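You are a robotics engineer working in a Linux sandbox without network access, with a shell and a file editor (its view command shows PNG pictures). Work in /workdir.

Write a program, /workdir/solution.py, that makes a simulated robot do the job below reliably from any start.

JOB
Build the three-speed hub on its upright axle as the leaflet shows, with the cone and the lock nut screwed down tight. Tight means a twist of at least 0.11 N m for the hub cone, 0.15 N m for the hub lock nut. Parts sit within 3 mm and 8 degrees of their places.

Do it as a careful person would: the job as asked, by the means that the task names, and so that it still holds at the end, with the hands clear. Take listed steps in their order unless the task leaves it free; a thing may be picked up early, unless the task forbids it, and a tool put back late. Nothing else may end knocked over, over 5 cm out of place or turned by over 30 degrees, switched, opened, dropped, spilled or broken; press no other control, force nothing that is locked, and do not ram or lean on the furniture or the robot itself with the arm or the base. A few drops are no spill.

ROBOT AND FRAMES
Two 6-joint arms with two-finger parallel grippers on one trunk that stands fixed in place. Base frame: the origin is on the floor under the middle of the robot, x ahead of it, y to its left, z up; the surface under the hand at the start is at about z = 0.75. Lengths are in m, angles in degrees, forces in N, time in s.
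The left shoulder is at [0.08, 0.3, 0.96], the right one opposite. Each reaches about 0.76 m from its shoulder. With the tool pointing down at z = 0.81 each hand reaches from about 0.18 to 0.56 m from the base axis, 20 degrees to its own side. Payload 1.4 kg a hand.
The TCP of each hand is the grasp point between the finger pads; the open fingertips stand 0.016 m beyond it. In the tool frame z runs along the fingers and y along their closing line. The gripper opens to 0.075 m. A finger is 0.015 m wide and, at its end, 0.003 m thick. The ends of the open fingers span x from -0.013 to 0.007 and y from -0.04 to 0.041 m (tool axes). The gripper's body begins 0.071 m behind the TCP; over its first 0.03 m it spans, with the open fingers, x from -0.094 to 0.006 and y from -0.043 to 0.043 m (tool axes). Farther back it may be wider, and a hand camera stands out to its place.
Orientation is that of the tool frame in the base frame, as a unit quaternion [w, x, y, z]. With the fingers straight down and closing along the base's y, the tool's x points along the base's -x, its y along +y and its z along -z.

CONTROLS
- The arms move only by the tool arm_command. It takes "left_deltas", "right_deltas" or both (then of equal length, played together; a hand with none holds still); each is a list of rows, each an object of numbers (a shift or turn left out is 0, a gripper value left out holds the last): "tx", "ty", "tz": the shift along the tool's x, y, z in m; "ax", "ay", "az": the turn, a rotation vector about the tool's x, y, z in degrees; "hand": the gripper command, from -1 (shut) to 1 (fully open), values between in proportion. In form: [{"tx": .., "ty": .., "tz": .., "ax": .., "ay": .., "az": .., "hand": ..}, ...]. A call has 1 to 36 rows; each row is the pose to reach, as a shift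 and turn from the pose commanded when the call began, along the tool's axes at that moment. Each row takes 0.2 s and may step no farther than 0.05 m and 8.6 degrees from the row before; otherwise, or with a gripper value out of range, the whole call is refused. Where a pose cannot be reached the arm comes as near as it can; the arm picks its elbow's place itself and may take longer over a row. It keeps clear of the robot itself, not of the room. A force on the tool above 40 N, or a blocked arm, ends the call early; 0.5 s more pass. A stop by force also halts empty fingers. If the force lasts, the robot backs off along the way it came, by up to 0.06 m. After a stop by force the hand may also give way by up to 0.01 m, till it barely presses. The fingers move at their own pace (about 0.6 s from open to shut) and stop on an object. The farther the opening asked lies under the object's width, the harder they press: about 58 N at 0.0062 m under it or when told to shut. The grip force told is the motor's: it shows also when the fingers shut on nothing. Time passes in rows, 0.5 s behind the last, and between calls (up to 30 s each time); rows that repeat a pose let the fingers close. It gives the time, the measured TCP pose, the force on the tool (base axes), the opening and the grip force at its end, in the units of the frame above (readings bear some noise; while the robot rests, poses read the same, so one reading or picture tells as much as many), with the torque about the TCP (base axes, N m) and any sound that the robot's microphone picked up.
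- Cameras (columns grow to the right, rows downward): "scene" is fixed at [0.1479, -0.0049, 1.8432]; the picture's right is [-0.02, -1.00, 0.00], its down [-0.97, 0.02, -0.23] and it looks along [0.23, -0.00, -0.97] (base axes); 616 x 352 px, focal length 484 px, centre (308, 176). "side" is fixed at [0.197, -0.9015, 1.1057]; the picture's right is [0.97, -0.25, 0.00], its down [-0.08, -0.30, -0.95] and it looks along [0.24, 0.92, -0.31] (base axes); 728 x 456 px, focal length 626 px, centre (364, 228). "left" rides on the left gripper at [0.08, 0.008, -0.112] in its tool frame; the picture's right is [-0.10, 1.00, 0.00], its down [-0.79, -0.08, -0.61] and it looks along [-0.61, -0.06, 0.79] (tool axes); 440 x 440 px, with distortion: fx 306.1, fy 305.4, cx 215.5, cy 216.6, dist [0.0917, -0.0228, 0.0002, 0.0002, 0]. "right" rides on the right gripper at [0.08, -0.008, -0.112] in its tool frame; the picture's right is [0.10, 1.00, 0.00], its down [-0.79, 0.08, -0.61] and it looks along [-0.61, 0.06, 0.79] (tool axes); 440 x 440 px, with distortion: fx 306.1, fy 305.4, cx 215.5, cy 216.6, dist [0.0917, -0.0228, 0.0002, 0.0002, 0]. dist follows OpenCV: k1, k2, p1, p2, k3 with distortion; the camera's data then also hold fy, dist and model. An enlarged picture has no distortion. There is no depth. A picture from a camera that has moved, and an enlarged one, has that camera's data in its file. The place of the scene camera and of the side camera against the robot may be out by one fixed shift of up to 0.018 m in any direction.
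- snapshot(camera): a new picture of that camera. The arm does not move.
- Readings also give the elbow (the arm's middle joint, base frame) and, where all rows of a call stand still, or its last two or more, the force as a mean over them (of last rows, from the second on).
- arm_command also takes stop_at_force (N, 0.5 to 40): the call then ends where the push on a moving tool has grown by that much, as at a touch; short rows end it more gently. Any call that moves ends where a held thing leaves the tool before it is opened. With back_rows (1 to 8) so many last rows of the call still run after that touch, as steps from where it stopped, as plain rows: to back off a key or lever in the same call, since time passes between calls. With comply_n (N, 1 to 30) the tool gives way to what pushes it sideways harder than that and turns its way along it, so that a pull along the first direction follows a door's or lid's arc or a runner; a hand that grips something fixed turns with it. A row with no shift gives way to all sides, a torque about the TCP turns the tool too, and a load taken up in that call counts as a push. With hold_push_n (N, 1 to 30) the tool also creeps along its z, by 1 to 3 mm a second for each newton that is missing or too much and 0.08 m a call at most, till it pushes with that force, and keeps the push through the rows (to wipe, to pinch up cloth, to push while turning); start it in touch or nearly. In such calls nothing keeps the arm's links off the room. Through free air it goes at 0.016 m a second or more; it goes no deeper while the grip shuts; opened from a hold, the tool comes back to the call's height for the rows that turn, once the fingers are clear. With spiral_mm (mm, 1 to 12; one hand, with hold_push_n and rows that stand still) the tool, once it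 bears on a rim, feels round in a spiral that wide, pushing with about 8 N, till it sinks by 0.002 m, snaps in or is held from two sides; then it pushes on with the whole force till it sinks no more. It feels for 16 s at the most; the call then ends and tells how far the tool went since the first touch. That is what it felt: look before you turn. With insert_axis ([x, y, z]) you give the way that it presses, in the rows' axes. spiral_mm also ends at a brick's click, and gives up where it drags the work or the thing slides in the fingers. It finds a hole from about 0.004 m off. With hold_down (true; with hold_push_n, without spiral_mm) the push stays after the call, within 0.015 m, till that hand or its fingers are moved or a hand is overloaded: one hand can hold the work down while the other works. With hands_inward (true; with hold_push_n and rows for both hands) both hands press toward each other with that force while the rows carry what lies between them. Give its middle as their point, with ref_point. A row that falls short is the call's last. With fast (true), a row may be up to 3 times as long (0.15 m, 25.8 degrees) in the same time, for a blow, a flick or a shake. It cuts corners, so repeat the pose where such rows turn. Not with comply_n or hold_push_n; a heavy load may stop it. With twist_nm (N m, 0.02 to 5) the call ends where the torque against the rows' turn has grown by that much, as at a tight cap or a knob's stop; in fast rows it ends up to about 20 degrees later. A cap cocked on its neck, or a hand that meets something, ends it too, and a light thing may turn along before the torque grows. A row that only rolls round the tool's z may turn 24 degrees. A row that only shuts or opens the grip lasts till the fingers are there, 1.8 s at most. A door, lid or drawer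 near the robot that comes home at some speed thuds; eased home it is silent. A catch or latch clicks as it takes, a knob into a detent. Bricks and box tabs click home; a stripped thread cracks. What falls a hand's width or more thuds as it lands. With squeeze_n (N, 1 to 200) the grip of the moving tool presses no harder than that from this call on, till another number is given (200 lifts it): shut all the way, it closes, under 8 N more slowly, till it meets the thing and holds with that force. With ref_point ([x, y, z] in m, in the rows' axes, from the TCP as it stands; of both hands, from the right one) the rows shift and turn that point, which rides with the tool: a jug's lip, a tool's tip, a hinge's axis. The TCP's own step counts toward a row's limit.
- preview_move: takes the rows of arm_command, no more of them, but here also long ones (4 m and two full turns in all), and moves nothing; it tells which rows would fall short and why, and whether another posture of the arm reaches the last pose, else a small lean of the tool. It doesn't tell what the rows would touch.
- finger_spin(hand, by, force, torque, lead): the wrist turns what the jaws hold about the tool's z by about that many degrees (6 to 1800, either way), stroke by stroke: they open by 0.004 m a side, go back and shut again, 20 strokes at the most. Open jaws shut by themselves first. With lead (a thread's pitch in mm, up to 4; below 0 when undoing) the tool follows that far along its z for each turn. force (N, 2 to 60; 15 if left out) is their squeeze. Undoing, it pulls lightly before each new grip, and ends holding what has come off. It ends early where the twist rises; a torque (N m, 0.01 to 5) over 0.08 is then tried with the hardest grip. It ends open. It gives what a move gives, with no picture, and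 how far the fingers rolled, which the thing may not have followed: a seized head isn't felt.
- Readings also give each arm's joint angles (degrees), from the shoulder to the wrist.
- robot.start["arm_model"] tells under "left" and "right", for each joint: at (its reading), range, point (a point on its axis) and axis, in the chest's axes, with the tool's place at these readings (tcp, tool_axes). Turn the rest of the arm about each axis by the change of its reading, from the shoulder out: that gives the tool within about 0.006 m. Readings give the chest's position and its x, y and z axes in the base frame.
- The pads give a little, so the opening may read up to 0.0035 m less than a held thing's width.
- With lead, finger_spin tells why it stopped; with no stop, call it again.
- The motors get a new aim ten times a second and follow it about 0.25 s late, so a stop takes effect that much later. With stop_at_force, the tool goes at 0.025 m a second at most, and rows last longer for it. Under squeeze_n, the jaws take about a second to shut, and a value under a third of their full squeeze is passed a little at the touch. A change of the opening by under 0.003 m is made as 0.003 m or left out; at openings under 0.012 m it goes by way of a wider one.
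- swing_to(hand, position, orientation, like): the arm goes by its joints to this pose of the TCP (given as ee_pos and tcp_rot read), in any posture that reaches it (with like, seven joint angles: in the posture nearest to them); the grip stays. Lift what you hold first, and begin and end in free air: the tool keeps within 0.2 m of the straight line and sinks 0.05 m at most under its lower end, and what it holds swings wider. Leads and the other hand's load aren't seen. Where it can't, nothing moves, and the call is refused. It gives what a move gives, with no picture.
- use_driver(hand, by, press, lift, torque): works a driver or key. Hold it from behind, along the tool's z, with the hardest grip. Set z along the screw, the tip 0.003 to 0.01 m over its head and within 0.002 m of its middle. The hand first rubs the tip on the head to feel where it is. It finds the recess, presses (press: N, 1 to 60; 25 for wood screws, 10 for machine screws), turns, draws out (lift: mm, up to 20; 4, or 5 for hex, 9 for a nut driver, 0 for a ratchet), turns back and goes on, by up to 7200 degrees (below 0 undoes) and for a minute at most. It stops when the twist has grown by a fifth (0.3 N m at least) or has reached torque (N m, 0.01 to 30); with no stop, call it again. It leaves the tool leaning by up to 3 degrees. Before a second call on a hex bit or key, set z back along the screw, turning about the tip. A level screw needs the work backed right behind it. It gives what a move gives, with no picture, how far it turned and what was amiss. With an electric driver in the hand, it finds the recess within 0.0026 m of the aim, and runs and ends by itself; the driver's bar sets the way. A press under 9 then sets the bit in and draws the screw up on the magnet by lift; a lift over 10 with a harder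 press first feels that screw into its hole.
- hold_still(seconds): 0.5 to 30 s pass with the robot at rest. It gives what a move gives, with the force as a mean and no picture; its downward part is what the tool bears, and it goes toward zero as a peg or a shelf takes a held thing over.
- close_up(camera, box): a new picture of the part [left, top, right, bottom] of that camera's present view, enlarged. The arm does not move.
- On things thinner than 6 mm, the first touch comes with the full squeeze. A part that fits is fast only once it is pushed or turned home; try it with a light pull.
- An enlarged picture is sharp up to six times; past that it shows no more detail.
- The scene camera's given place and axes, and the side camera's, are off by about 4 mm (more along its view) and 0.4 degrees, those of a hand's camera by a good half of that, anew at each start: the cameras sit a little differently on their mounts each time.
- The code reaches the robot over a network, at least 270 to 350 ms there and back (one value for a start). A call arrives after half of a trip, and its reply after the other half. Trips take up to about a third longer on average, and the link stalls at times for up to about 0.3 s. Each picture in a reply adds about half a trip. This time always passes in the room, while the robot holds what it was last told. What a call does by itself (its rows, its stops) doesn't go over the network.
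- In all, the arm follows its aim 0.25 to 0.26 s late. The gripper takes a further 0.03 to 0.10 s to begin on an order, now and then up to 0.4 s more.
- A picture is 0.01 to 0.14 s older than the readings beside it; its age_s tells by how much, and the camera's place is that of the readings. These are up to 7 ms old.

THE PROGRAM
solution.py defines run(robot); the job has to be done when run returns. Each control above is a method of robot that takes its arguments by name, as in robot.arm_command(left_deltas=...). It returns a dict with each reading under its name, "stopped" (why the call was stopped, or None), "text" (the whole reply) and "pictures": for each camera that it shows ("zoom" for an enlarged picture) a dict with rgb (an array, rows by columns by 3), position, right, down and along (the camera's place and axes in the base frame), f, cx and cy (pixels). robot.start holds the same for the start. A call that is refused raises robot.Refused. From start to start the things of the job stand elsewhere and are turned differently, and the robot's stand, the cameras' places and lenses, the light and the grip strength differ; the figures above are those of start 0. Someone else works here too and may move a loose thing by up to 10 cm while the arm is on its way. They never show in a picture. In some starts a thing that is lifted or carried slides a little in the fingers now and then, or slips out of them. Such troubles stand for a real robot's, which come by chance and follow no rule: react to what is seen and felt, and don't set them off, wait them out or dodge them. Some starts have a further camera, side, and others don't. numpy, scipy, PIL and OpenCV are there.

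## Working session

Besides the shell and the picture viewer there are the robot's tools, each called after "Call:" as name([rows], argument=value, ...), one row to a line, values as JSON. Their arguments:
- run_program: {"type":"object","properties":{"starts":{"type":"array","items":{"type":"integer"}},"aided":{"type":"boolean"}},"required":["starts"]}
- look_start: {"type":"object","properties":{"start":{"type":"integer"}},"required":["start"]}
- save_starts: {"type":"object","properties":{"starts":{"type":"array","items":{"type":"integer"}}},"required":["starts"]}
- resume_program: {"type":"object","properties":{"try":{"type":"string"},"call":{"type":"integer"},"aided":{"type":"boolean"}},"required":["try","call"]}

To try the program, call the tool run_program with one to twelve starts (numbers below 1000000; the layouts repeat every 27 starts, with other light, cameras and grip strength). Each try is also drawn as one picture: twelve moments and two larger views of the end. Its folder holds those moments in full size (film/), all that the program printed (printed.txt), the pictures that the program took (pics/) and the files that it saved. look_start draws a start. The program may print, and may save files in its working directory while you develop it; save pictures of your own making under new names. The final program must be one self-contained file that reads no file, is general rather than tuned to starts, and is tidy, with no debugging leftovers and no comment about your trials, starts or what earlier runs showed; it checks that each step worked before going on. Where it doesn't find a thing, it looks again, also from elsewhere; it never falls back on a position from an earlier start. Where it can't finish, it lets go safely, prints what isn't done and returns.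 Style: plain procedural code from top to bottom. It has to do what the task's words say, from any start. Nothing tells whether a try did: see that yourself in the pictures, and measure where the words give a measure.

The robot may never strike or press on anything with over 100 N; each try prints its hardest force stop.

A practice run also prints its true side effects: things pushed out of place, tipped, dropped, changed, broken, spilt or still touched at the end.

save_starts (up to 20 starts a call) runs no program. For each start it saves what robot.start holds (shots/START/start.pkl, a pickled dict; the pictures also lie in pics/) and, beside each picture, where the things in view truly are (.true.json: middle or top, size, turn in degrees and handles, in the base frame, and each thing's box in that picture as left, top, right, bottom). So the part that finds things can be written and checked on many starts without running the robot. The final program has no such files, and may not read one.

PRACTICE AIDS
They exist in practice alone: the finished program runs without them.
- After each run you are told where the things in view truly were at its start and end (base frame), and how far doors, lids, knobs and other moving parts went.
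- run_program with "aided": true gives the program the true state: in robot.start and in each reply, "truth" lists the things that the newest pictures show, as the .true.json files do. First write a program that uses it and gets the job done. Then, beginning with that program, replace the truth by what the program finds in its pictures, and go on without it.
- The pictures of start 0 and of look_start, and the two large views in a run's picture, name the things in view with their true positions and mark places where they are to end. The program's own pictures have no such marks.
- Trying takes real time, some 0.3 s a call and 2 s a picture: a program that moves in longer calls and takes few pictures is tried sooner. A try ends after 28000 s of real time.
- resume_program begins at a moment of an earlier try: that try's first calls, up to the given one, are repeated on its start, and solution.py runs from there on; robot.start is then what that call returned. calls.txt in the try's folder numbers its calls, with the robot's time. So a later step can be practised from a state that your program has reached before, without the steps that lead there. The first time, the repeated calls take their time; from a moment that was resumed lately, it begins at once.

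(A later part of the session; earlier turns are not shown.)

```bash
cd /workdir; cat src/a_geom.py src/b_parts.py
```

```text
"""Builds the three-speed hub on its axle with two arms.

The arms first learn their own errors from the stand and search the table with their hand cameras. Then each part is
picked up, lined up over its seat under both cameras, lowered and checked; the cone and the lock nut are screwed down
until they withstand the twist.
"""
from contextlib import suppress
from functools import cache
from itertools import product
from types import SimpleNamespace

import cv2
import numpy as np
from scipy import ndimage
from scipy.spatial import ConvexHull
from scipy.spatial.transform import Rotation


class Trouble(Exception):
    """A step did not work out."""


class Lost(Trouble):
    """A part is no longer where it was thought to be."""

    def __init__(self, part, how):
        super().__init__(f"the {part.kind.name} {how}")
        self.part = part


# ---------------------------------------------------------------- poses (4 x 4, millimetres and degrees)

UP = np.array([0.0, 0.0, 1.0])


def pose(shift=(0, 0, 0), turn=(0, 0, 0)):
    T = np.eye(4)
    T[:3, :3] = cv2.Rodrigues(np.radians(np.asarray(turn, float)))[0]
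    T[:3, 3] = shift
    return T


def spin(angle):
    return pose(turn=(0, 0, angle))


def raised(T, height):
    return pose((0, 0, height)) @ T


def inverse(T):
    out = np.eye(4)
    out[:3, :3] = T[:3, :3].T
    out[:3, 3] = -T[:3, :3].T @ T[:3, 3]
    return out


def apply(T, points):
    return np.asarray(points, float) @ T[:3, :3].T + T[:3, 3]


def turn_of(T):
    return Rotation.from_matrix(T[:3, :3]).as_rotvec(degrees=True)


def nudged(T, change):
    """T shifted by change[:3] and turned by change[3:6] about its own origin, both in the outer axes."""
    out = pose(turn=change[3:6]) @ T
    out[:3, 3] = T[:3, 3] + change[:3]
    return out


def difference(A, B):
    """The change that nudges B into A."""
    return np.r_[A[:3, 3] - B[:3, 3], turn_of(A @ inverse(B))]


def unit(v):
    return v / np.maximum(np.linalg.norm(v, axis=-1, keepdims=True), 1e-9)


def heading(v):
    return np.degrees(np.arctan2(v[1], v[0]))


def toward(angle):
    return np.array([np.cos(np.radians(angle)), np.sin(np.radians(angle)), 0.0])


def wrap(angle, period=360.0):
    return (angle + period / 2) % period - period / 2


def yaw_of(T):
    """The heading of a frame whose y axis is level."""
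    return wrap(heading(T[:3, 1]) - 90)


def lean_of(T):
    return np.degrees(np.arccos(np.clip(T[2, 2], -1, 1)))


# ---------------------------------------------------------------- shapes: stacks of extruded outlines

def circle(radius, at=(0, 0), corners=64):
    angle = np.arange(corners) * 2 * np.pi / corners
    return np.c_[np.cos(angle), np.sin(angle)] * radius + at[:2]


def oblong(half_x, half_y, at=(0, 0)):
    return np.array([(1, 1), (-1, 1), (-1, -1), (1, -1)]) * (half_x, half_y) + np.asarray(at[:2], float)


def toothed(count, profile):
    """An outline that repeats a profile of (share of one pitch, radius) count times."""
    return np.array([toward((k + share) * 360 / count)[:2] * radius for k in range(count) for share, radius in profile])


def slab(low, high, outline, *holes, edges="tbs"):
    """An extruded outline with holes. edges names those that show: top, bottom, sides."""
    loops = [circle(loop) if np.isscalar(loop) else np.asarray(loop, float) for loop in (outline,) + holes]
    middle = (loops[0].max(0) + loops[0].min(0)) / 2
    reach = np.linalg.norm(loops[0] - middle, axis=1).max() + 0.3
    solid = np.zeros((int(reach * 20) + 1,) * 2, np.uint8)
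    cv2.fillPoly(solid, [np.round((loop - middle + reach) * 10).astype(np.int32) for loop in loops], 1)
    solid = cv2.erode(solid, np.ones((5, 5)), borderValue=0)
    return dict(low=low, high=high, loops=loops, edges=edges, middle=middle, reach=reach, solid=solid)


def along_loop(loop, spacing):
    """Evenly spaced points on a closed outline, with their directions."""
    side = np.roll(loop, -1, 0) - loop
    run = np.r_[0, np.cumsum(np.linalg.norm(side, axis=1))]
    count = max(8, int(run[-1] / spacing))
    at = (np.arange(count) + 0.5) * run[-1] / count
    k = np.searchsorted(run, at) - 1
    return loop[k] + unit(side[k]) * (at - run[k])[:, None], unit(side[k])


def studs(shape):
    """Points on a shape's outside, to keep clear of."""
    points = []
    for piece in shape:
        levels = np.linspace(piece["high"], piece["low"], 1 + int(np.ceil((piece["high"] - piece["low"] - 1.2) / 5)))
        points += [(x, y, z) for x, y in along_loop(piece["loops"][0], 3)[0] for z in levels]
    return np.array(points)


def edge_points(shape, eye, spacing):
    """Points along a shape's edges and contours as seen from eye, with their directions."""
    points, directions = [np.zeros((0, 3))], [np.zeros((0, 3))]
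    for piece in shape:
        for loop in piece["loops"]:
            flat, ahead = along_loop(loop, spacing)
            side = unit(np.roll(loop, -1, 0) - loop)
            for mark, z in (("b", piece["low"]), ("t", piece["high"])):
                if mark in piece["edges"]:
                    points.append(np.c_[flat, np.full(len(flat), z)])
                    directions.append(np.c_[ahead, np.zeros(len(flat))])
            if "s" in piece["edges"]:
                facing = side[:, 1] * (eye[0] - loop[:, 0]) > side[:, 0] * (eye[1] - loop[:, 1])
                sharp = (side * np.roll(side, 1, 0)).sum(1) < 0.75
                count = max(1, int((piece["high"] - piece["low"]) / spacing))
                z = piece["low"] + (np.arange(count) + 0.5) * (piece["high"] - piece["low"]) / count
                for corner in loop[(facing != np.roll(facing, 1)) | sharp]:
                    points.append(np.c_[np.tile(corner, (count, 1)), z])
                    directions.append(np.tile(UP, (count, 1)))
    return np.concatenate(points), np.concatenate(directions)


def hidden(shape, points, eye):
    """Which points have some of the shape between them and the eye (all in the shape's frame)."""
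    out = np.zeros(len(points), bool)
    ray = eye - points
    rise = np.where(np.abs(ray[:, 2]) < 1e-6, 1e-6, ray[:, 2])
    level = np.maximum((ray[:, :2] ** 2).sum(1), 1e-9)
    for piece in shape:
        ends = (np.array([[piece["low"] + 0.1], [piece["high"] - 0.1]]) - points[:, 2]) / rise
        off = points[:, :2] - piece["middle"]
        nearest = -(off * ray[:, :2]).sum(1) / level
        half = np.sqrt(np.maximum(nearest ** 2 - ((off ** 2).sum(1) - piece["reach"] ** 2) / level, 0))
        first = np.maximum(np.maximum(ends.min(0), nearest - half), 0)
        last = np.minimum(np.minimum(ends.max(0), nearest + half), 1)
        k = np.nonzero((last > first) & ~out)[0]
        if len(k):
            t = first[k, None] + (last - first)[k, None] * np.linspace(0.01, 0.99, 40)
            cell = (off[k, None] + t[..., None] * ray[k, None, :2] + piece["reach"]) * 10 + 0.5
            cell = np.clip(cell.astype(int), 0, len(piece["solid"]) - 1)
            out[k] = piece["solid"][cell[..., 1], cell[..., 0]].any(1)
    return out



# ---------------------------------------------------------------- convex solids

def convex(corners):
    corners = np.asarray(corners, float)
    return SimpleNamespace(corners=corners, planes=np.unique(ConvexHull(corners).equations.round(6), axis=0))


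def box(xs, ys, zs):
    return np.array([(x, y, z) for x in xs for y in ys for z in zs], float)


def prism(radius, low, high):
    return np.array([(x, y, z) for x, y in circle(radius * 1.035, corners=12) for z in (low, high)])


def distance_to(solid, points):
    """A lower bound for each point's distance from a convex solid; negative inside."""
    return (solid.planes[:, :3] @ points.T + solid.planes[:, 3:]).max(0)


def behind(solid, points, eye):
    """Which points have the convex solid between them and the eye."""
    height = solid.planes[:, :3] @ points.T + solid.planes[:, 3:]
    rate = solid.planes[:, :3] @ eye[:, None] + solid.planes[:, 3:] - height
    crossing = -height / np.where(np.abs(rate) < 1e-9, 1e-9, rate)
    enter = np.where(rate < 0, crossing, 0).max(0).clip(0)
    leave = np.where(rate >= 0, crossing, 1).min(0)
    return enter < leave
# ---------------------------------------------------------------- the stand and the parts (origin: middle of the underside)

AXLE_TIP = 160.9
SUN_TOP = 92.3
LEAD = 1.0
STAND = ([slab(0, 4.8, oblong(35, 55))]
         + [slab(4.8, 6.05, circle(4.4, (27 * a, 47 * b))) for a in (1, -1) for b in (1, -1)]
         + [slab(4.8, 18.4, oblong(21.9, 25.9), edges="t"), slab(18.4, 25.2, 9, edges=""), slab(25.2, 27.8, 12.9)])
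AXLE = [slab(27.8, 79.5, 7.75, edges="ts"), slab(79.5, SUN_TOP, 7.4, edges=""), slab(SUN_TOP, 94.9, 4.72, edges=""),
        slab(94.9, 127.2, 4.72), slab(127.2, AXLE_TIP - 1, 4.75, edges="s"), slab(AXLE_TIP - 1, AXLE_TIP, 3.8, edges="t")]
STAND_POINTS = studs(STAND + AXLE + [slab(4, 4.8, oblong(35 - inset, 55 - inset)) for inset in (2.5, 5, 8)])
FINGER_RIM = np.array([(0, 13.8), (1, 14.2), (1.8, 14.9), (2.5, 14.2), (2.9, 13), (7.2, -12), (15, -31)])
PLANET_PINS = [spin(angle) @ pose((14.25, 0, 8)) for angle in (-30, 90, 210)]
PAWL_PINS = [spin(angle) @ pose((15.5, 0, 8), (0, 0, 90)) for angle in (0, 180)]


def finger_rims(width):
    """The outer rims of the two fingers as the hand's camera sees them, and their pose in the tool's frame."""
    line = np.r_[FINGER_RIM, FINGER_RIM[-2:0:-1]] + (width / 2, 0)
    return [slab(5.9, 6, line * (sign, 1), edges="t") for sign in (1, -1)], pose(turn=np.full(3, 120 / 3 ** 0.5))


def ball_cage(radius, bore):
    return [slab(0, 0.8, radius, bore), slab(0.8, 6.1, radius - 1, bore + 1, edges=""), slab(6.1, 6.9, radius, bore)]


def pins(places, radius, top):
    return [piece for T in places for piece in (slab(8, top - 0.8, circle(radius, T[:2, 3], 24)),
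                                                slab(top - 0.8, top, circle(radius - 0.8, T[:2, 3], 24), edges="t"))]


def make_kind(name, colour, shape, period, width, band, grips=None, middle=0.0):
    """A kind of part. It looks the same every period degrees (0: round).

    The fingers take it by its width, in a band of heights round the point (middle, 0); grips lists the headings
    that the hand may have against it.
    """
    points = studs(shape)
    return SimpleNamespace(name=name, colour=colour, shape=shape, period=period, width=width, band=band,
                           grips=range(0, 360, 10) if grips is None else grips, middle=middle, studs=points,
                           radius=np.linalg.norm(points[:, :2] - (middle, 0), axis=1).max(), height=points[:, 2].max())


SPROCKET_OUTLINE = toothed(14, [(-0.37, 25.1), (-0.07, 31.2), (0.07, 31.2), (0.37, 25.1)])
PLANET_OUTLINE = toothed(14, [(-0.36, 5.83), (-0.14, 7.08), (0.14, 7.08), (0.36, 5.83)])
PAWL_OUTLINE = [4.03 * toward(angle)[:2] for angle in np.linspace(80, 280, 25)] + [(14.45, -1.42), (14.45, 1.42)]
CLUTCH_OUTLINE = [apply(spin(angle), corner)[:2] for angle in range(0, 360, 90)
                  for corner in [(17, -3.5, 0), (17, 3.5, 0)] + [12 * toward(a) for a in np.linspace(17, 73, 10)]]

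LARGE_CAGE = make_kind("large ball cage", "brass", ball_cage(12.87, 8.47), 0, 25.7, (1, 7))
DRIVER = make_kind("sprocket driver", "grey", [
    slab(0, 2.5, SPROCKET_OUTLINE, 8.27), slab(2.5, 6.05, 18.65, 8.27, edges="ts"), slab(6.05, 23.7, 16.24, 8.27, edges="s"),
    slab(23.7, 24.8, 15.65, 9.4, edges="t")], 360 / 14, 32.5, (15, 25))
BALL_RING = make_kind("brass ball ring", "brass", [
    slab(0.6, 2.6, 28, 16.4, edges="bs"), slab(2.6, 3.2, 27.4, 16.5, edges="t"), slab(3.2, 11.2, 24.8, 16.35, edges="ts"),
    slab(11.2, 11.8, 24.2, 16.35, edges="t")], 0, 49.6, (4.5, 12))
SPRING = make_kind("red spring", "red", [slab(0, 0.6, 10.5, 9.2, edges="b"), slab(0.6, 8.2, 10.8, 8.9, edges="s"),
                                         slab(8.2, 8.8, 10.5, 9.2, edges="t")], 0, 22, (1, 8.5))
CLUTCH = make_kind("sliding clutch", "grey", [slab(0, 7.8, CLUTCH_OUTLINE, 8.34)], 90, 34, (1, 8), range(0, 360, 90))
CARRIER = make_kind("planet carrier", "grey", [slab(0.6, 7.4, 20.5, 8.27), slab(7.4, 8, 19.9, 9.2, edges="t")]
                    + pins(PLANET_PINS, 2.2, 27.1), 120, 41, (1, 8))
PLANET = make_kind("planet gear", "brass", [slab(0, 12, PLANET_OUTLINE, 2.37)], 360 / 14, 13, (4, 12))
GEAR_RING = make_kind("gear ring", "grey", [slab(0, 41.9, 24.4, 22, edges="bs"), slab(30, 42.3, 22, 20.3, edges=""),
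                                            slab(41.9, 42.4, 23.9, 22, edges="t")], 0, 48.8, (30, 42))
PLATE = make_kind("pawl plate", "grey", [slab(0, 7.9, 20.5, 8.2, *[circle(2.42, T[:2, 3], 24) for T in PLANET_PINS]),
                                         slab(7.9, 15.6, 10.6, 8.2, edges="ts"), slab(15.6, 16, 10.2, 8.6, edges="t")]
                  + pins(PAWL_PINS, 1.82, 17), 360, 41, (1.5, 8))
PAWL = make_kind("blue pawl", "blue", [slab(0, 8.85, PAWL_OUTLINE, 2)], 360, 18.5, (3, 9), (0, 90, 180, 270), 5.2)
SHELL = make_kind("hub shell", "grey", [
    slab(0, 4.3, 27.8, edges="bs"), slab(4.3, 6.55, 36), slab(6.55, 62.3, 27.8, edges="s"), slab(62.3, 64.6, 36),
    slab(64.6, 72.7, 27.9, edges="ts"), slab(72.7, 79.8, 19.05, 5.36, edges="ts"), slab(79.8, 83.2, 19.05, 11.46, edges="s"),
    slab(83.2, 84, 18.25, 12.26, edges="t")], 0, 38.1, (74.5, 84))
SMALL_CAGE = make_kind("small ball cage", "brass", ball_cage(10.88, 5.48), 0, 21.8, (1, 7))
CONE = make_kind("hub cone", "grey", [slab(0, 10.2, 12.2, 4.85), slab(10.2, 10.8, 11.6, 5.95, edges="t")],
                 0, 24.5, (3, 11))
SPACER = make_kind("green spacer", "green", [slab(0.5, 7.4, 10.03, 5.3), slab(7.4, 8.05, 9.5, 6.05, edges="t")],
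                   0, 20, (1, 8))
NUT = make_kind("lock nut", "grey", [slab(0, 8, circle(9.86, corners=6), 5.22)], 60, 17, (1.5, 8), range(0, 360, 60))
ORDER = [LARGE_CAGE, DRIVER, BALL_RING, SPRING, CLUTCH, CARRIER, PLANET, PLANET, PLANET, GEAR_RING, PLATE, PAWL, PAWL,
         SHELL, SMALL_CAGE, CONE, SPACER, NUT]
```

```bash
cd /workdir; cat src/c_vision.py src/d_arm.py
```

```text
# ---------------------------------------------------------------- pictures

NARROWING = (1.0, 0.5, 0.25, 0.12)


def make_view(picture):
    """A picture without distortion, with its lens, its stated pose and its colour gradients."""
    rgb, f, centre = picture["rgb"], picture["f"], np.array([picture["cx"], picture["cy"]]) - 0.5
    if "dist" in picture:
        lens = np.array([[f, 0, centre[0]], [0, picture["fy"], centre[1]], [0, 0, 1]])
        plain = np.array([[f, 0, centre[0]], [0, f, centre[1]], [0, 0, 1]])
        maps = cv2.initUndistortRectifyMap(lens, np.asarray(picture["dist"], float), None, plain, rgb.shape[1::-1], cv2.CV_32FC1)
        rgb = cv2.remap(rgb, *maps, cv2.INTER_LINEAR, borderMode=cv2.BORDER_REPLICATE)
    stated = np.eye(4)
    stated[:3, :3] = Rotation.from_matrix(np.c_[picture["right"], picture["down"], picture["along"]]).as_matrix()
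    stated[:3, 3] = np.asarray(picture["position"]) * 1000
    tone = np.log(cv2.GaussianBlur(rgb.astype(np.float32), (0, 0), 0.9) + 20)
    grey = tone.mean(2, keepdims=True)
    tone = grey + 2.0 * (tone - grey)
    slopes = [cv2.Sobel(tone, cv2.CV_32F, *d, ksize=3) / 8 for d in ((1, 0), (0, 1))]
    tensor = np.dstack([(slopes[0] * slopes[0]).mean(2), (slopes[0] * slopes[1]).mean(2), (slopes[1] * slopes[1]).mean(2)])
    return SimpleNamespace(rgb=rgb, f=f, centre=centre, stated=stated, tensor=tensor)


def to_pixels(view, points):
    """Pixels of points given in the camera's frame."""
    return points[..., :2] / np.maximum(points[..., 2:], 1.0) * view.f + view.centre


def to_rays(view, pixels):
    flat = (np.asarray(pixels, float) - view.centre) / view.f
    return np.concatenate([flat, np.ones(flat.shape[:-1] + (1,))], -1)


def sample(image, pixels):
    pixels = pixels.astype(np.float32)
    return cv2.remap(image, pixels[..., 0], pixels[..., 1], cv2.INTER_LINEAR, borderValue=0)


def edge_strength(view, pixels, normals):
    """0 to 1: how clearly an edge runs across the normals at the pixels (points by samples)."""
    xx, xy, yy = np.moveaxis(sample(view.tensor, pixels), -1, 0)
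    nx, ny = normals[:, :1].astype(np.float32), normals[:, 1:].astype(np.float32)
    across = xx * nx * nx + 2 * xy * nx * ny + yy * ny * ny
    return np.sqrt(np.maximum(across - 3 * (xx + yy - across), 0))


def covered(screen, points, eye):
    """Which points are out of sight behind a screen: a shape, or a tuple of convex solids."""
    if isinstance(screen, tuple):
        return np.any([behind(solid, points, eye) for solid in screen], 0)
    return hidden(screen, points, eye)


def visible_edges(view, shape, T, screens=(), gap=3.0):
    """Edge points of a shape at pose T (camera frame) that are in the picture and behind none of the screens."""
    eye = inverse(T)[:3, 3]
    depth = max(apply(T, (0, 0, (shape[0]["low"] + shape[-1]["high"]) / 2))[2], 50)
    points, directions = edge_points(shape, eye, gap * depth / view.f)
    pixels = to_pixels(view, apply(T, points))
    keep = ((pixels > 3) & (pixels < np.array(view.rgb.shape[1::-1]) - 4)).all(1)
    points, directions = points[keep], directions[keep]
    for screen, S in ((shape, T),) + tuple(screens):
        keep = ~covered(screen, apply(inverse(S) @ T, points), inverse(S)[:3, 3])
        points, directions = points[keep], directions[keep]
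    return points, directions


def trace(view, T, points, directions):
    """Pixels and unit normals of edge points."""
    pixels = to_pixels(view, apply(T, points))
    along = unit(to_pixels(view, apply(T, points + 0.01 * directions)) - pixels)
    return pixels, np.c_[-along[:, 1], along[:, 0]]


def shift_scores(view, pixels, normals, reach):
    """How well edge points lie on edges when shifted on a square grid from -reach to reach pixels; and the grid's line."""
    keep = np.linspace(0, len(pixels) - 1, min(len(pixels), 300)).astype(int)
    grid = np.linspace(-reach, reach, 2 * int(np.clip(reach, 1, 24)) + 1)
    soft = SimpleNamespace(tensor=cv2.GaussianBlur(view.tensor, (0, 0), 0.6 * (grid[1] - grid[0])))
    strength = edge_strength(soft, pixels[keep, None] + np.stack(np.meshgrid(grid, grid), -1).reshape(-1, 2), normals[keep])
    return (strength / (strength + 0.02)).mean(0).reshape(len(grid), -1), grid


def peaks(score, most):
    """The indices of an array's highest local maxima."""
    tops = np.argwhere(score == ndimage.maximum_filter(score, 5))
    return tops[np.argsort(-score[tuple(tops.T)])[:most]]


def best_shifts(view, pixels, normals, reach, most):
    """The shifts in the picture, within reach pixels, that lay the edge points best on edges."""
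    score, grid = shift_scores(view, pixels, normals, reach)
    return grid[peaks(score * (1 - 0.1 * (grid ** 2 + grid[:, None] ** 2) / reach ** 2), most)[:, ::-1]]


def edge_score(view, shape, T, screens=()):
    """0 to 1: how well a shape at pose T (camera frame) lies near edges."""
    points, directions = visible_edges(view, shape, T, screens, 6)
    if len(points) < 5:
        return 0.0
    return edge_offsets(view, *trace(view, T, points, directions), max(1.0, 0.6 * view.f / T[2, 3]))[1].mean()


def edge_offsets(view, pixels, normals, width):
    """For each point: how far along its normal the edges within about width pixels lie, and how clear they are."""
    along = np.arange(-np.ceil(2.5 * width) - 1, np.ceil(2.5 * width) + 1.1, 0.5)
    strength = edge_strength(view, pixels[:, None] + along[:, None] * normals[:, None], normals)
    left, mid, right = strength[:, :-2], strength[:, 1:-1], strength[:, 2:]
    peak = (mid > left) & (mid >= right)
    place = along[1:-1] + 0.25 * (right - left) / np.maximum(2 * mid - left - right, 1e-6) * peak
    weight = peak * mid ** 2 / (mid ** 2 + 0.02 ** 2) * np.exp(-0.5 * (place / width) ** 2)
    total = weight.sum(1) + 1e-9
    return (weight * place).sum(1) / total, np.minimum(total, 1)


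def fit_edges(layout, spread, start=None, widths=NARROWING):
    """Fits parameters so that shapes lie on the edges of pictures.

    layout(x) lists (view, shape, pose in the camera's frame, screens); spread is how far each parameter may be
    from zero; widths are the millimetres within which edges count, stage by stage.
    Returns the parameters, their covariance, and for each entry the share of its edges that was found.
    """
    spread = np.asarray(spread, float)
    x = np.zeros(len(spread)) if start is None else np.array(start, float)
    for stage, window in enumerate(widths):
        if stage < 2:
            edges = [visible_edges(*entry) for entry in layout(x)]
        for _ in range(4):
            entries = layout(x)
            moved = [layout(x + step) for step in np.eye(len(x)) * 1e-3]
            information, pull, found = np.diag(spread ** -2.0), -x / spread ** 2, []
            for k, ((view, _, T, _), (points, directions)) in enumerate(zip(entries, edges)):
                if len(points) < 5:
                    found.append(0.0)
                    continue
                pixels, normals = trace(view, T, points, directions)
                width = max(1.0, window * view.f / apply(T, points.mean(0))[2])
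                offsets, weight = edge_offsets(view, pixels, normals, width)
                shifts = np.array([to_pixels(view, apply(other[k][2], points)) - pixels for other in moved])
                slope = (shifts * normals).sum(2) * 1e3
                found.append(weight.mean())
                weight = weight * 0.5 / width ** 2
                information += (slope * weight) @ slope.T
                pull += (slope * weight) @ offsets
            x = x + np.linalg.solve(information, pull)
    return x, np.linalg.inv(information), found



def refit_shifted(layout, spread, fit, first, reach):
    """Tries a fit anew with the three shifts from parameter first on searched within reach, as it may have caught wrong edges."""
    x, line = fit[0], np.linspace(-reach, reach, 25)
    moves = np.stack(np.meshgrid(line, line, line, indexing="ij"), -1)
    moved, total, trust = [layout(x + step) for step in np.eye(len(x))[first:first + 3]], np.zeros(moves.shape[:3]), []
    for k, (view, shape, T, screens) in enumerate(layout(x)):
        points, directions = visible_edges(view, shape, T, screens)
        trust.append(min(len(points) / 90, 1) ** 2)
        if len(points) >= 10 and not np.allclose(moved[0][k][2], T):
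            middle = points.mean(0)
            slope = np.array([to_pixels(view, apply(other[k][2], middle)) for other in moved]) - to_pixels(view, apply(T, middle))
            score, grid = shift_scores(view, *trace(view, T, points, directions), reach * view.f / apply(T, middle)[2])
            cells = np.moveaxis((moves @ slope - grid[0]) / (grid[1] - grid[0]), -1, 0)[::-1]
            total += trust[k] * ndimage.map_coordinates(score, cells, order=1)
    for move in line[peaks(total * (1 - 0.1 * (moves ** 2).sum(-1) / reach ** 2), 2)]:
        if np.linalg.norm(move) > 0.9:
            other = fit_edges(layout, spread, x + move @ np.eye(len(x))[first:first + 3])
            fit = other if np.dot(trust, other[2]) > np.dot(trust, fit[2]) + 0.04 else fit
    return fit


def locate(views, shape, guess, spread, reach=0.0, screens=(), widths=NARROWING, bare=False, tries=1):
    """Fits a shape's pose in the room to views from one camera. Returns the pose and the share of its edges found.

    spread is how far the guess may be out (three shifts, three turns), reach how many millimetres to search round it.
    screens are other things, as (shape, pose in the room); unless bare, the camera's own gripper hides things too.
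    With several tries, the guess itself is the first of them, and each is also fitted narrowly, which keeps it off nearby edges.
    """
    seen = [(view, inverse(view.eye)) for view in views]
    covers = [[(other, back @ T) for other, T in screens] + ([] if bare else [view.hand]) for view, back in seen]
    spread, starts = np.asarray(spread, float), [] if reach and tries == 1 else [np.zeros(6)]
    if reach:
        view, back = seen[0]
        points, directions = visible_edges(view, shape, back @ guess, covers[0])
        if len(points) < 10:
            return guess, 0.0
        middle = apply(guess, points.mean(0))
        slope = (to_pixels(view, apply(back, middle + np.diag(spread[:3]))) - to_pixels(view, apply(back, middle))).T
        within = reach * view.f / apply(back, middle)[2]
        shifts = best_shifts(view, *trace(view, back @ guess, points, directions), within, tries - len(starts))
        starts += [np.r_[spread[:3] * np.linalg.lstsq(slope, shift, rcond=None)[0], 0, 0, 0] for shift in shifts]

    def layout(x):
        return [(view, shape, back @ nudged(guess, x), cover) for (view, back), cover in zip(seen, covers)]

    plans = [(start, widths) for start in starts[:2]] + [(start, widths[1:]) for start in starts if tries > 1]
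    fits = [fit_edges(layout, spread, *plan) for plan in plans]
    x, _, found = max(fits, key=lambda fit: np.mean(fit[2]) - 0.01 * np.linalg.norm(fit[0] / spread))
    return nudged(guess, x), float(np.mean(found))


def tints(view, blur=1.0):
    """For each pixel: log red over green, log green over blue, and log green."""
    tone = np.log(cv2.GaussianBlur(view.rgb.astype(np.float32), (0, 0), blur) + 6)
    return np.dstack([tone[..., 0] - tone[..., 1], tone[..., 1] - tone[..., 2], tone[..., 1]])


def on_level(view, pixels, height):
    """Where the rays through pixels meet a level plane."""
    rays = to_rays(view, pixels) @ view.eye[:3, :3].T
    return view.eye[:3, 3] + rays * (height - view.eye[2, 3]) / np.minimum(rays[..., 2:], -1e-3)
# ---------------------------------------------------------------- the arms

JOINTS = [0, 1, 3, 4, 5, 6]
WIDEST = 75.0
# An arm's flaws: six joint offsets, two sag factors, its base's shift and tilt, its hand's shift and turn.
USUAL_FLAWS = np.r_[np.zeros(6), 1, 1, np.zeros(5), 1.5, 0, 2.3, np.zeros(3)]
FLAW_SPREAD = np.r_[1, 1, 1, 1.5, 2.5, 2.5, 0.3, 0.3, 2.5, 2.5, 2.5, 0.8, 0.8, 1, 1, 1, 0.3, 0.3, 0.3]
SAG = np.array([(0, 1.6, 1.5, 0, 0, 0), (0, 0, 0, 4.4, 4.4, 0)]) / 1000  # degrees per mm of lever: arm, wrist


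def tool_pose(place, yaw, pitch):
    """The fingers close level and point down, leaning by pitch toward the heading yaw."""
    return pose(place) @ spin(yaw) @ pose(turn=(0, 180 - pitch, 0))


def pitch_of(T):
    return np.degrees(np.arctan2(T[:3, 2] @ toward(yaw_of(T)), -T[2, 2]))


def make_arm(robot, side):
    model = robot.start["arm_model"][side]
    chest = np.eye(4)
    chest[:3, :3], chest[:3, 3] = np.transpose(robot.start["chest axes"]), np.multiply(robot.start["chest position"], 1000)
    home = pose(np.multiply(model["tcp"], 1000), Rotation.from_matrix(np.transpose(model["tool_axes"])).as_rotvec(degrees=True))
    arm = SimpleNamespace(robot=robot, side=side, outward=1 if side == "left" else -1, home=chest @ home,
                          rest=np.array(model["at"])[JOINTS], limits=np.array(model["range"])[JOINTS],
                          points=apply(chest, np.array(model["point"])[JOINTS] * 1000),
                          axes=unit(np.array(model["axis"])[JOINTS]) @ chest[:3, :3].T,
                          flaws=USUAL_FLAWS, opening=WIDEST, width=WIDEST, held=None, grip=None, hold=None, adrift=True,
                          bias=np.eye(4), post=None, reply=robot.start)
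    arm.stated_mount = inverse(arm.home) @ make_view(robot.start["pictures"][side]).stated
    arm.mount = arm.stated_mount.copy()
    arm.read = arm.command = arm.home
    arm.aim = true_pose(arm, arm.home)
    return arm


def forward(arm, joints):
    """The tool's pose at these joint angles, and its change for each joint (per radian)."""
    turns = Rotation.from_rotvec(arm.axes * (joints - arm.rest)[:, None], degrees=True).as_matrix()
    R, t, axes, points = np.eye(3), np.zeros(3), [], []
    for turn, axis, point in zip(turns, arm.axes, arm.points):
        axes.append(R @ axis)
        points.append(R @ point + t)
        R = R @ turn
        t = points[-1] - R @ point
    T = np.eye(4)
    T[:3, :3], T[:3, 3] = R @ arm.home[:3, :3], R @ arm.home[:3, 3] + t
    return T, np.c_[np.cross(axes, T[:3, 3] - np.array(points)), axes].T


def room_left(arm, joints):
    """How many degrees the joints are from the nearest limit or from a straight elbow."""
    return min((joints - arm.limits[:, 0]).min(), (arm.limits[:, 1] - joints).min(), joints[2] - 22)


def solve_joints(arm, T, joints=None):
    """Joint angles for a tool pose, and their room to the limits (below 0: out of reach)."""
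    joints = np.r_[bearing(arm, T[:3, 3]), arm.rest[1:]] if joints is None else joints.copy()
    scale = np.r_[np.full(3, 0.005), np.ones(3)]
    for _ in range(25):
        now, slopes = forward(arm, joints)
        error = np.r_[T[:3, 3] - now[:3, 3], cv2.Rodrigues(T[:3, :3] @ now[:3, :3].T)[0].ravel()] * scale
        if np.abs(error).max() < 2e-5:
            return joints, room_left(arm, joints)
        slopes = slopes * scale[:, None]
        step = np.degrees(slopes.T @ np.linalg.solve(slopes @ slopes.T + 1e-5 * np.eye(6), error))
        joints += step * min(1, 25 / np.abs(step).max())
    return joints, -90.0


def bend(arm, joints, flaws):
    """How far the joints truly are from their readings: fixed offsets and the sag under the arm's weight."""
    T, slopes = forward(arm, joints)
    levers = slopes[2] + np.cross(slopes[3:].T, T[:3, :3] @ (-35, 0, -90))[:, 2]
    return flaws[:6] - flaws[6:8] @ SAG * levers


def end_flaws(arm, flaws):
    return pose(arm.points[0] + flaws[8:11], (*flaws[11:13], 0)) @ pose(-arm.points[0]), pose(flaws[13:16], flaws[16:])


def flawed_pose(arm, joints, flaws):
    base, hand = end_flaws(arm, flaws)
    return base @ forward(arm, joints + bend(arm, joints, flaws))[0] @ hand


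def true_pose(arm, read):
    return flawed_pose(arm, solve_joints(arm, read)[0], arm.flaws)


def command_for(arm, T, near=None):
    """The pose to command so that the tool truly gets to T, with its joint angles and their room to the limits."""
    base, hand = end_flaws(arm, arm.flaws)
    joints, spare = solve_joints(arm, inverse(base) @ T @ inverse(hand), near)
    told = joints - bend(arm, joints - bend(arm, joints, arm.flaws), arm.flaws)
    return forward(arm, told)[0], joints, min(spare, room_left(arm, told))


def reaches(arm, T, margin=3.0):
    return command_for(arm, T)[2] >= margin


def stretch(arm, T):
    """By how many degrees the elbow is straighter at a pose than is good: nearly stretched, the arm steers badly."""
    return max(0.0, 62 - command_for(arm, T)[1][2])


def bearing(arm, point):
    return heading(np.subtract(point[:2], arm.points[0, :2]))


def extent(arm, point):
    return np.linalg.norm(np.subtract(point[:2], arm.points[0, :2]))


def take_readings(arm, reply):
    w, x, y, z = reply[arm.side + "_tcp_rot"]
    arm.read = pose(np.multiply(reply[arm.side + "_ee_pos"], 1000), Rotation.from_quat([x, y, z, w]).as_rotvec(degrees=True))
    arm.width = reply[arm.side + "_width"] * 1000
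    arm.reply = reply


def check_load(arm):
    if arm.held and "left the tool" in (arm.reply["stopped"] or ""):
        part, arm.held = arm.held, None
        part.pose = tool_now(arm) @ arm.grip
        raise Lost(part, "slipped out of the fingers")


def tool_now(arm):
    return true_pose(arm, arm.read)


def between(arm, A, B, step=30.0, turn=6.0):
    """Poses from A (left out) to B, on an arc round the arm's base."""
    base = pose(arm.points[0])
    angles = bearing(arm, A[:3, 3]), bearing(arm, B[:3, 3])
    first, last = (spin(-angle) @ inverse(base) @ T for angle, T in zip(angles, (A, B)))
    change, swing = difference(last, first), angles[1] - angles[0]
    length = np.hypot(np.linalg.norm(change[:3]), np.radians(swing) * max(extent(arm, A[:3, 3]), extent(arm, B[:3, 3])))
    count = int(np.ceil(max(length / step, (np.linalg.norm(change[3:]) + abs(swing)) / turn, 1)))
    return [base @ spin(angles[0] + swing * share) @ nudged(first, change * share) for share in np.arange(1, count + 1) / count]


def row_to(arm, command):
    step = inverse(arm.command) @ command
    return dict(zip(("tx", "ty", "tz", "ax", "ay", "az"), np.r_[step[:3, 3] / 1000, turn_of(step)].tolist()))


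def follow(arm, poses, opening=None, **options):
    """Runs the tool through true poses, a row each. Tells whether it got to the end unstopped."""
    joints, fingers = None, {} if opening is None else {"hand": float(np.clip(2 * opening / WIDEST - 1, -1, 1))}
    for first in range(0, len(poses), 36):
        rows = []
        for T in poses[first:first + 36]:
            command, joints, _ = command_for(arm, T, joints)
            rows.append({**row_to(arm, command), **fingers})
        try:
            reply = arm.robot.arm_command(**{arm.side + "_deltas": rows}, **options)
        except arm.robot.Refused as refusal:
            raise Trouble(f"the {arm.side} arm refused a move: {refusal}") from refusal
        take_readings(arm, reply)
        arm.opening = arm.opening if opening is None else opening
        if reply["stopped"] or "out of reach" in reply["text"]:
            arm.command, arm.aim, arm.adrift = arm.read, tool_now(arm), True
            check_load(arm)
            return False
        arm.command, arm.aim = command, T
    return True


def meets_body(arm, T):
    """Asks the robot whether its own body would keep the arm from coming down to a pose, with a little to spare."""
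    poses = between(arm, arm.aim, raised(T, 130), 120, 30) + [pose((-4, 0, -3)) @ T]
    try:
        text = arm.robot.preview_move(**{arm.side + "_deltas": [row_to(arm, command_for(arm, S)[0]) for S in poses]})["text"]
    except arm.robot.Refused:
        return False
    note("preview", arm.side, T[:3, 3], yaw_of(T), pitch_of(T), len(poses), text[:150])
    return f"row {len(poses)}: the arm would meet the robot's body" in text


def move(arm, goal, step=20.0, settle=2, **options):
    return follow(arm, between(arm, arm.aim, goal, step) + [goal] * settle, **options)


def set_fingers(arm, opening, **options):
    follow(arm, [arm.aim] * 2, opening, **options)


def regain_command(arm):
    """Makes the commanded pose known exactly by naming it outright. For free air only."""
    for aim in (arm.aim, raised(tool_now(arm), 6)):
        command = command_for(arm, aim)[0]
        x, y, z, w = Rotation.from_matrix(command[:3, :3]).as_quat().tolist()
        try:
            reply = arm.robot.swing_to(hand=arm.side, position=(command[:3, 3] / 1000).tolist(), orientation=[w, x, y, z],
                                       like=list(arm.reply[arm.side + "_joint angles"]))
        except arm.robot.Refused:
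            continue
        take_readings(arm, reply)
        arm.adrift = bool(arm.reply["stopped"])
        arm.command, arm.aim = (arm.read, tool_now(arm)) if arm.adrift else (command, aim)
        return check_load(arm)


# ---------------------------------------------------------------- the hand cameras

def placed(arm, picture):
    """A view that knows the tool's and the camera's true poses."""
    view = make_view(picture)
    view.arm, view.read = arm, view.stated @ inverse(arm.stated_mount)
    view.tool = true_pose(arm, view.read)
    view.eye = view.tool @ arm.mount
    view.hand = (gripper_solids(arm.width, 0.8), inverse(arm.mount))
    return view


def snapshot(arm):
    return placed(arm, arm.robot.snapshot(camera=arm.side)["pictures"][arm.side])


def close_up(arm, point, field, eye=None):
    """An enlarged picture, about field millimetres wide, round a point of the room."""
    lens = arm.robot.start["pictures"][arm.side]
    size = lens["rgb"].shape[0]
    x, y, depth = apply(inverse(tool_now(arm) @ arm.mount if eye is None else eye), point)
    half = np.clip(field / 2 * lens["f"] / max(depth, 50), size / 12, size / 2)
    middle = np.array([x, y]) / max(depth, 50)
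    middle = middle * (1 + lens["dist"][0] * (middle @ middle)) * lens["f"] + (lens["cx"], lens["cy"])
    middle = np.clip(middle, half, size - half)
    return placed(arm, arm.robot.close_up(camera=arm.side, box=np.r_[middle - half, middle + half].tolist())["pictures"]["zoom"])


def viewpoint(arm, point, yaw, pitch, distance, rise=-0.3):
    """The tool pose from which the camera sees a point at that distance; rise is its place in the picture's height."""
    T = tool_pose((0, 0, 0), yaw, pitch)
    return pose(point - apply(T @ arm.mount, unit(np.array([0, rise, 1.0])) * distance)) @ T
```

```bash
cd /workdir; cat src/e_room.py src/f_survey.py
```

```text
# ---------------------------------------------------------------- keeping clear of things

TABLE = 750.0
TRUNK = (convex(box((-400, 174), (-700, 700), (0, 862))), *(convex(prism(62, 860, 1020) + (70, y, 0)) for y in (300, -300)))
FINGER_STEPS = [(16, -7, 2.8), (-12, -24, 7.5), (-40, -42, 19), (-62, -94, 26), (-71, -94, 26)]  # z, front x, thickness


def gripper_solids(width, grown=0.0):
    """The fingers, body, wrist and camera as convex solids in the tool's frame."""
    return solids_at(round(width * 2) / 4, grown)


@cache
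def solids_at(half, grown):
    solids = []
    for sign in (1, -1):
        levels = [box((front - grown, 6 + grown), sign * np.array([half - grown, half + thick + grown]), [z + grown])
                  for z, front, thick in FINGER_STEPS]
        solids += [np.r_[lower, upper] for lower, upper in zip(levels, levels[1:])]
    wide = max(45, half + 26)
    solids += [box((-94, 8), (-wide, wide), (-80, -63)), box((-94, 8), (-46, 46), (-101, -68)),
               box((-100, -10), (-42, 42), (-275, -101))]
    if not grown:
        solids += [box((-10, 80), (-14, 14), (-137, -114)),
                   apply(pose((80, 0, -112), (0, -37.5, 0)), box((-14, 14), (-25, 25), (-24, 3)))]
    return tuple(convex(corners) for corners in solids)


def walls(left=400, back=2000):
    """The robot's trunk, and what may stand to the left of the table and behind it."""
    return *TRUNK, convex(box((-400, 3000), (left, 3000), (0, 2000))), convex(box((back, 3000), (-3000, 3000), (0, 2000)))


def obstacles(job, arm, without=None, other_at=None):
    """Points on all that the arm has to keep clear of."""
    points = [job.fixed_points]
    points += [apply(part.pose, part.kind.studs) for part in job.parts if part is not arm.held and part is not without]
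    other = other_arm(job, arm)
    for solid in gripper_solids(other.width):
        halfway = (solid.corners[:, None] + solid.corners[None])[np.triu_indices(len(solid.corners))] / 2
        points.append(apply(other.aim if other_at is None else other_at, halfway))
    return np.concatenate(points)


def other_arm(job, arm):
    return job.arms[1] if arm is job.arms[0] else job.arms[0]


def clearance(job, T, solids, points, floor=True):
    """About how far solids that ride on the tool at pose T stay from the points, the walls and the table."""
    local = apply(inverse(T), points)
    local = local[np.linalg.norm(local - (-10, 0, -90), axis=1) < 240]
    corners = apply(T, np.concatenate([solid.corners for solid in solids]))
    gaps = [distance_to(solid, local).min() for solid in solids if len(local)]
    gaps += [distance_to(wall, corners).min() for wall in job.walls + job.leaflet]
    return min(gaps + [corners[:, 2].min() - TABLE if floor else 50.0])


def riding_solids(arm):
    """The gripper and its load, as they hang from the pose that the tool is aimed at."""
    if arm.held is None:
        return gripper_solids(max(arm.width, arm.opening))
    kind, hang = arm.held.kind, inverse(arm.aim) @ tool_now(arm)
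    load = apply(arm.grip, prism(kind.radius, 0, kind.height) + (kind.middle, 0, 0))
    return tuple(convex(apply(hang, corners)) for corners in [load] + [solid.corners for solid in gripper_solids(arm.width)])


def lifted(arm, T, height, within):
    """T raised to a height and drawn in toward the arm's base as far as needed."""
    out = pose((0, 0, max(0, height - T[2, 3]))) @ T
    inward = pose(-10 * toward(bearing(arm, T[:3, 3])))
    while extent(arm, out[:3, 3]) > 150 and (extent(arm, out[:3, 3]) > within or not reaches(arm, out, 3)):
        out = inward @ out
    return out


def plan_route(job, arm, start, goal):
    """Corner poses of the lowest way to the goal that is in reach and clear, or None. A tight end may get a sidestep."""
    solids, points = riding_solids(arm), obstacles(job, arm)
    ends = [(T, clearance(job, T, solids, points)) for T in (start, goal)]
    lowest = min(start[2, 3], goal[2, 3])
    heights = [lowest] + [z for z in (830, 870, 910, 950, 990, 1030) if z > lowest + 5]

    def is_clear(corners, margin, widening):
        joints = None
        for T in (T for A, B in zip(corners, corners[1:]) for T in between(arm, A, B, 10, 4)):
            needed = min([margin] + [gap - 1.5 + np.linalg.norm((T - end)[:3, 3] * widening) for end, gap in ends])
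            _, joints, spare = command_for(arm, T, joints)
            if spare < 0.5 or clearance(job, T, solids, points) < needed:
                return False
        return True

    steps = [pose(70 * toward(arm.outward * angle) + 20 * UP) for angle in (90, 65, 115, -90, -65, -115, 40, 180)]
    doors = [(step @ start, goal) if ends[0][1] < ends[1][1] else (start, step @ goal) for step in steps]
    for first, last in [(start, goal)] + doors:
        for room in ((14, (0.2, 0.2, 0.02)), (6, (0.12, 0.12, 0.004))):
            if is_clear([start, first], *room) and is_clear([last, goal], *room):
                for within, height in product((1000, 330), heights):
                    corners = [first, lifted(arm, first, height, within), lifted(arm, last, height, within), last]
                    if is_clear(corners, *room):
                        return [start, *corners, goal]
    return None


def travel(job, arm, goal, settle=2):
    """Takes the tool to a pose through free air, aiming higher by as much as its load pulls it down."""
    if arm.adrift or np.linalg.norm(difference(tool_now(arm), arm.aim)[:3]) > 6:
        note("adrift", arm.side, arm.adrift, difference(tool_now(arm), arm.aim))
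        regain_command(arm)
    if arm.held:
        sags = np.arange(arm.aim[2, 3] - tool_now(arm)[2, 3], 0, -3)
        goal = next((raised(goal, sag) for sag in sags if reaches(arm, raised(goal, sag), 1.5)), goal)
    corners = plan_route(job, arm, arm.aim, goal)
    if corners is None:
        raise Trouble(f"the {arm.side} arm has no clear way")
    rows = []
    for A, B in zip(corners, corners[1:]):
        if np.abs(difference(A, B)).max() > 0.5:
            rows += between(arm, A, B, 25 if arm.held else 35, 7.5) + [B]
    if not follow(arm, rows + [goal] * settle):
        raise Trouble(f"the {arm.side} arm was stopped on its way: {arm.reply['stopped']}")


def parking_pose(arm):
    return tool_pose(arm.points[0] * (1, 1, 0) + (270, 0, 980), 0, 15)


def park(job, arm):
    if np.abs(difference(arm.aim, parking_pose(arm))).max() > 3:
        travel(job, arm, parking_pose(arm), settle=1)
        regain_command(arm)
# ---------------------------------------------------------------- learning the arms' errors from the fingers and the stand

def grey_of(view):
    """The tint that a grey thing has in this camera, taken from the gripper's body in a whole picture."""
    return np.median(tints(view)[400:430, 150:280, :2].reshape(-1, 2), 0)


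def find_fingers(arm):
    """Measures where the camera truly sits against the open fingers."""
    rims, frame = finger_rims(arm.width)
    views = [snapshot(arm)]
    views += [close_up(arm, apply(views[0].tool, (6, sign * (arm.width / 2 + 4), 2)), 50, views[0].eye) for sign in (1, -1)]
    for view in views:
        view.eye = arm.stated_mount
    spread = (3, 3, 3, 0.05, 0.05, 0.05)
    rough = locate(views[:1], rims, frame, spread, reach=5, widths=(1, 0.5), bare=True)[0]
    fine, found = locate(views[1:], rims, rough, spread, widths=(0.7, 0.35, 0.17, 0.1), bare=True)
    return frame @ inverse(fine) @ arm.stated_mount, found


def spot_stand(view, grey):
    """The middle of the stand's blue foot, roughly, or None."""
    tint = tints(view)[..., :2] - grey
    blue = cv2.morphologyEx(((tint[..., 0] < -0.13) & (tint[..., 1] < -0.13)).astype(np.uint8), cv2.MORPH_CLOSE, np.ones((9, 9)))
    count, labels, stats, _ = cv2.connectedComponentsWithStats(blue)
    for k in 1 + np.argsort(-stats[1:count, cv2.CC_STAT_AREA])[:3]:
        points = on_level(view, np.argwhere(labels == k)[:, ::-1], TABLE + 5)
        low, high = np.percentile(points[:, :2], (1, 99), axis=0)
        if (high - low > (50, 70)).all() and (high - low < 170).all():
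            return pose((*(low + high) / 2, TABLE))
    return None


def fit_flaws(job):
    """Fits both arms' flaws and the stand's place to all sightings of the stand."""
    spread = np.r_[30, 30, 1, FLAW_SPREAD, FLAW_SPREAD]

    def unpack(x):
        flaws = dict(zip(("right", "left"), x[3:].reshape(2, -1) + USUAL_FLAWS))
        return pose((*job.stand[:2, 3] + x[:2], TABLE), (0, 0, x[2])), flaws

    def misfit(x):
        stand, flaws = unpack(x)
        errors = [difference(inverse(flawed_pose(arm, joints, flaws[arm.side]) @ arm.mount) @ stand, seen)
                  for arm, joints, seen in job.sightings]
        return np.r_[np.ravel(np.array(errors) / (0.7, 0.7, 0.7, 0.15, 0.15, 0.15)), x / spread]

    x = np.zeros(len(spread))
    for _ in range(3):
        now = misfit(x)
        slopes = np.array([misfit(x + step) - now for step in np.diag(spread) * 0.01]).T / 0.01
        x -= spread * np.linalg.lstsq(slopes, now, rcond=None)[0]
    job.stand, flaws = unpack(x)
    job.fixed_points = apply(job.stand, STAND_POINTS)
    for arm in job.arms:
        arm.flaws = flaws[arm.side]
        arm.aim = true_pose(arm, arm.command)


def sight_stand(job, arm, reach):
    """Looks at the stand and notes where the camera sees it."""
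    view = snapshot(arm)
    guess = spot_stand(view, arm.grey) if reach > 20 else job.stand
    if guess is None:
        return False
    spread = (reach, reach, reach, 3, 3, 3)
    fits = [locate([view], STAND + AXLE, guess @ spin(turn), spread, reach, widths=(6, 3, 1.5, 1)) for turn in (-3, 0, 3)]
    rough = max(fits, key=lambda fit: fit[1])[0]
    near = close_up(arm, apply(rough, (0, 0, 45)), 210, view.eye)
    fine, found = locate([near], STAND + AXLE, rough, spread, widths=(1.5, 0.7, 0.4))
    if found < 0.5:
        return False
    job.stand = pose((*fine[:2, 3], TABLE)) if job.stand is None else job.stand
    job.sightings.append((arm, solve_joints(arm, near.read)[0], inverse(near.eye) @ fine))
    return True


def calibrate(job):
    for arm in job.arms:
        arm.grey = grey_of(make_view(arm.robot.start["pictures"][arm.side]))
        arm.aim = pose((0, 0, 50)) @ arm.aim
        regain_command(arm)
        park(job, arm)
    for arm in job.arms:
        fits = [find_fingers(arm)]
        for heading_off, pitch in ((32, 20), (45, 20), (20, 25), (32, 8), (32, 35)):
            place = arm.points[0] * (1, 1, 0) + 290 * toward(-arm.outward * heading_off) + (0, 0, 990)
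            travel(job, arm, tool_pose(place, -arm.outward * heading_off, pitch))
            fits.append(find_fingers(arm))
            arm.mount = max(fits, key=lambda fit: fit[1])[0]
            if sight_stand(job, arm, 25):
                break
        else:
            raise Trouble("the stand is nowhere to be seen")
        fit_flaws(job)
        target = apply(job.stand, (0, 0, 30))
        for turn, pitch, distance in ((-30, 20, 300), (-40, 45, 300), (0, 42, 290), (35, 42, 300), (30, 20, 280), (0, 10, 330)):
            yaw = bearing(arm, target) + turn
            poses = (viewpoint(arm, target, yaw, pitch + more, distance, -0.4) for more in range(0, 30, 5))
            goal = next((T for T in poses if reaches(arm, T) and plan_route(job, arm, arm.aim, T)), None)
            if goal is not None:
                travel(job, arm, goal)
                if sight_stand(job, arm, 12):
                    fit_flaws(job)
        park(job, arm)
```

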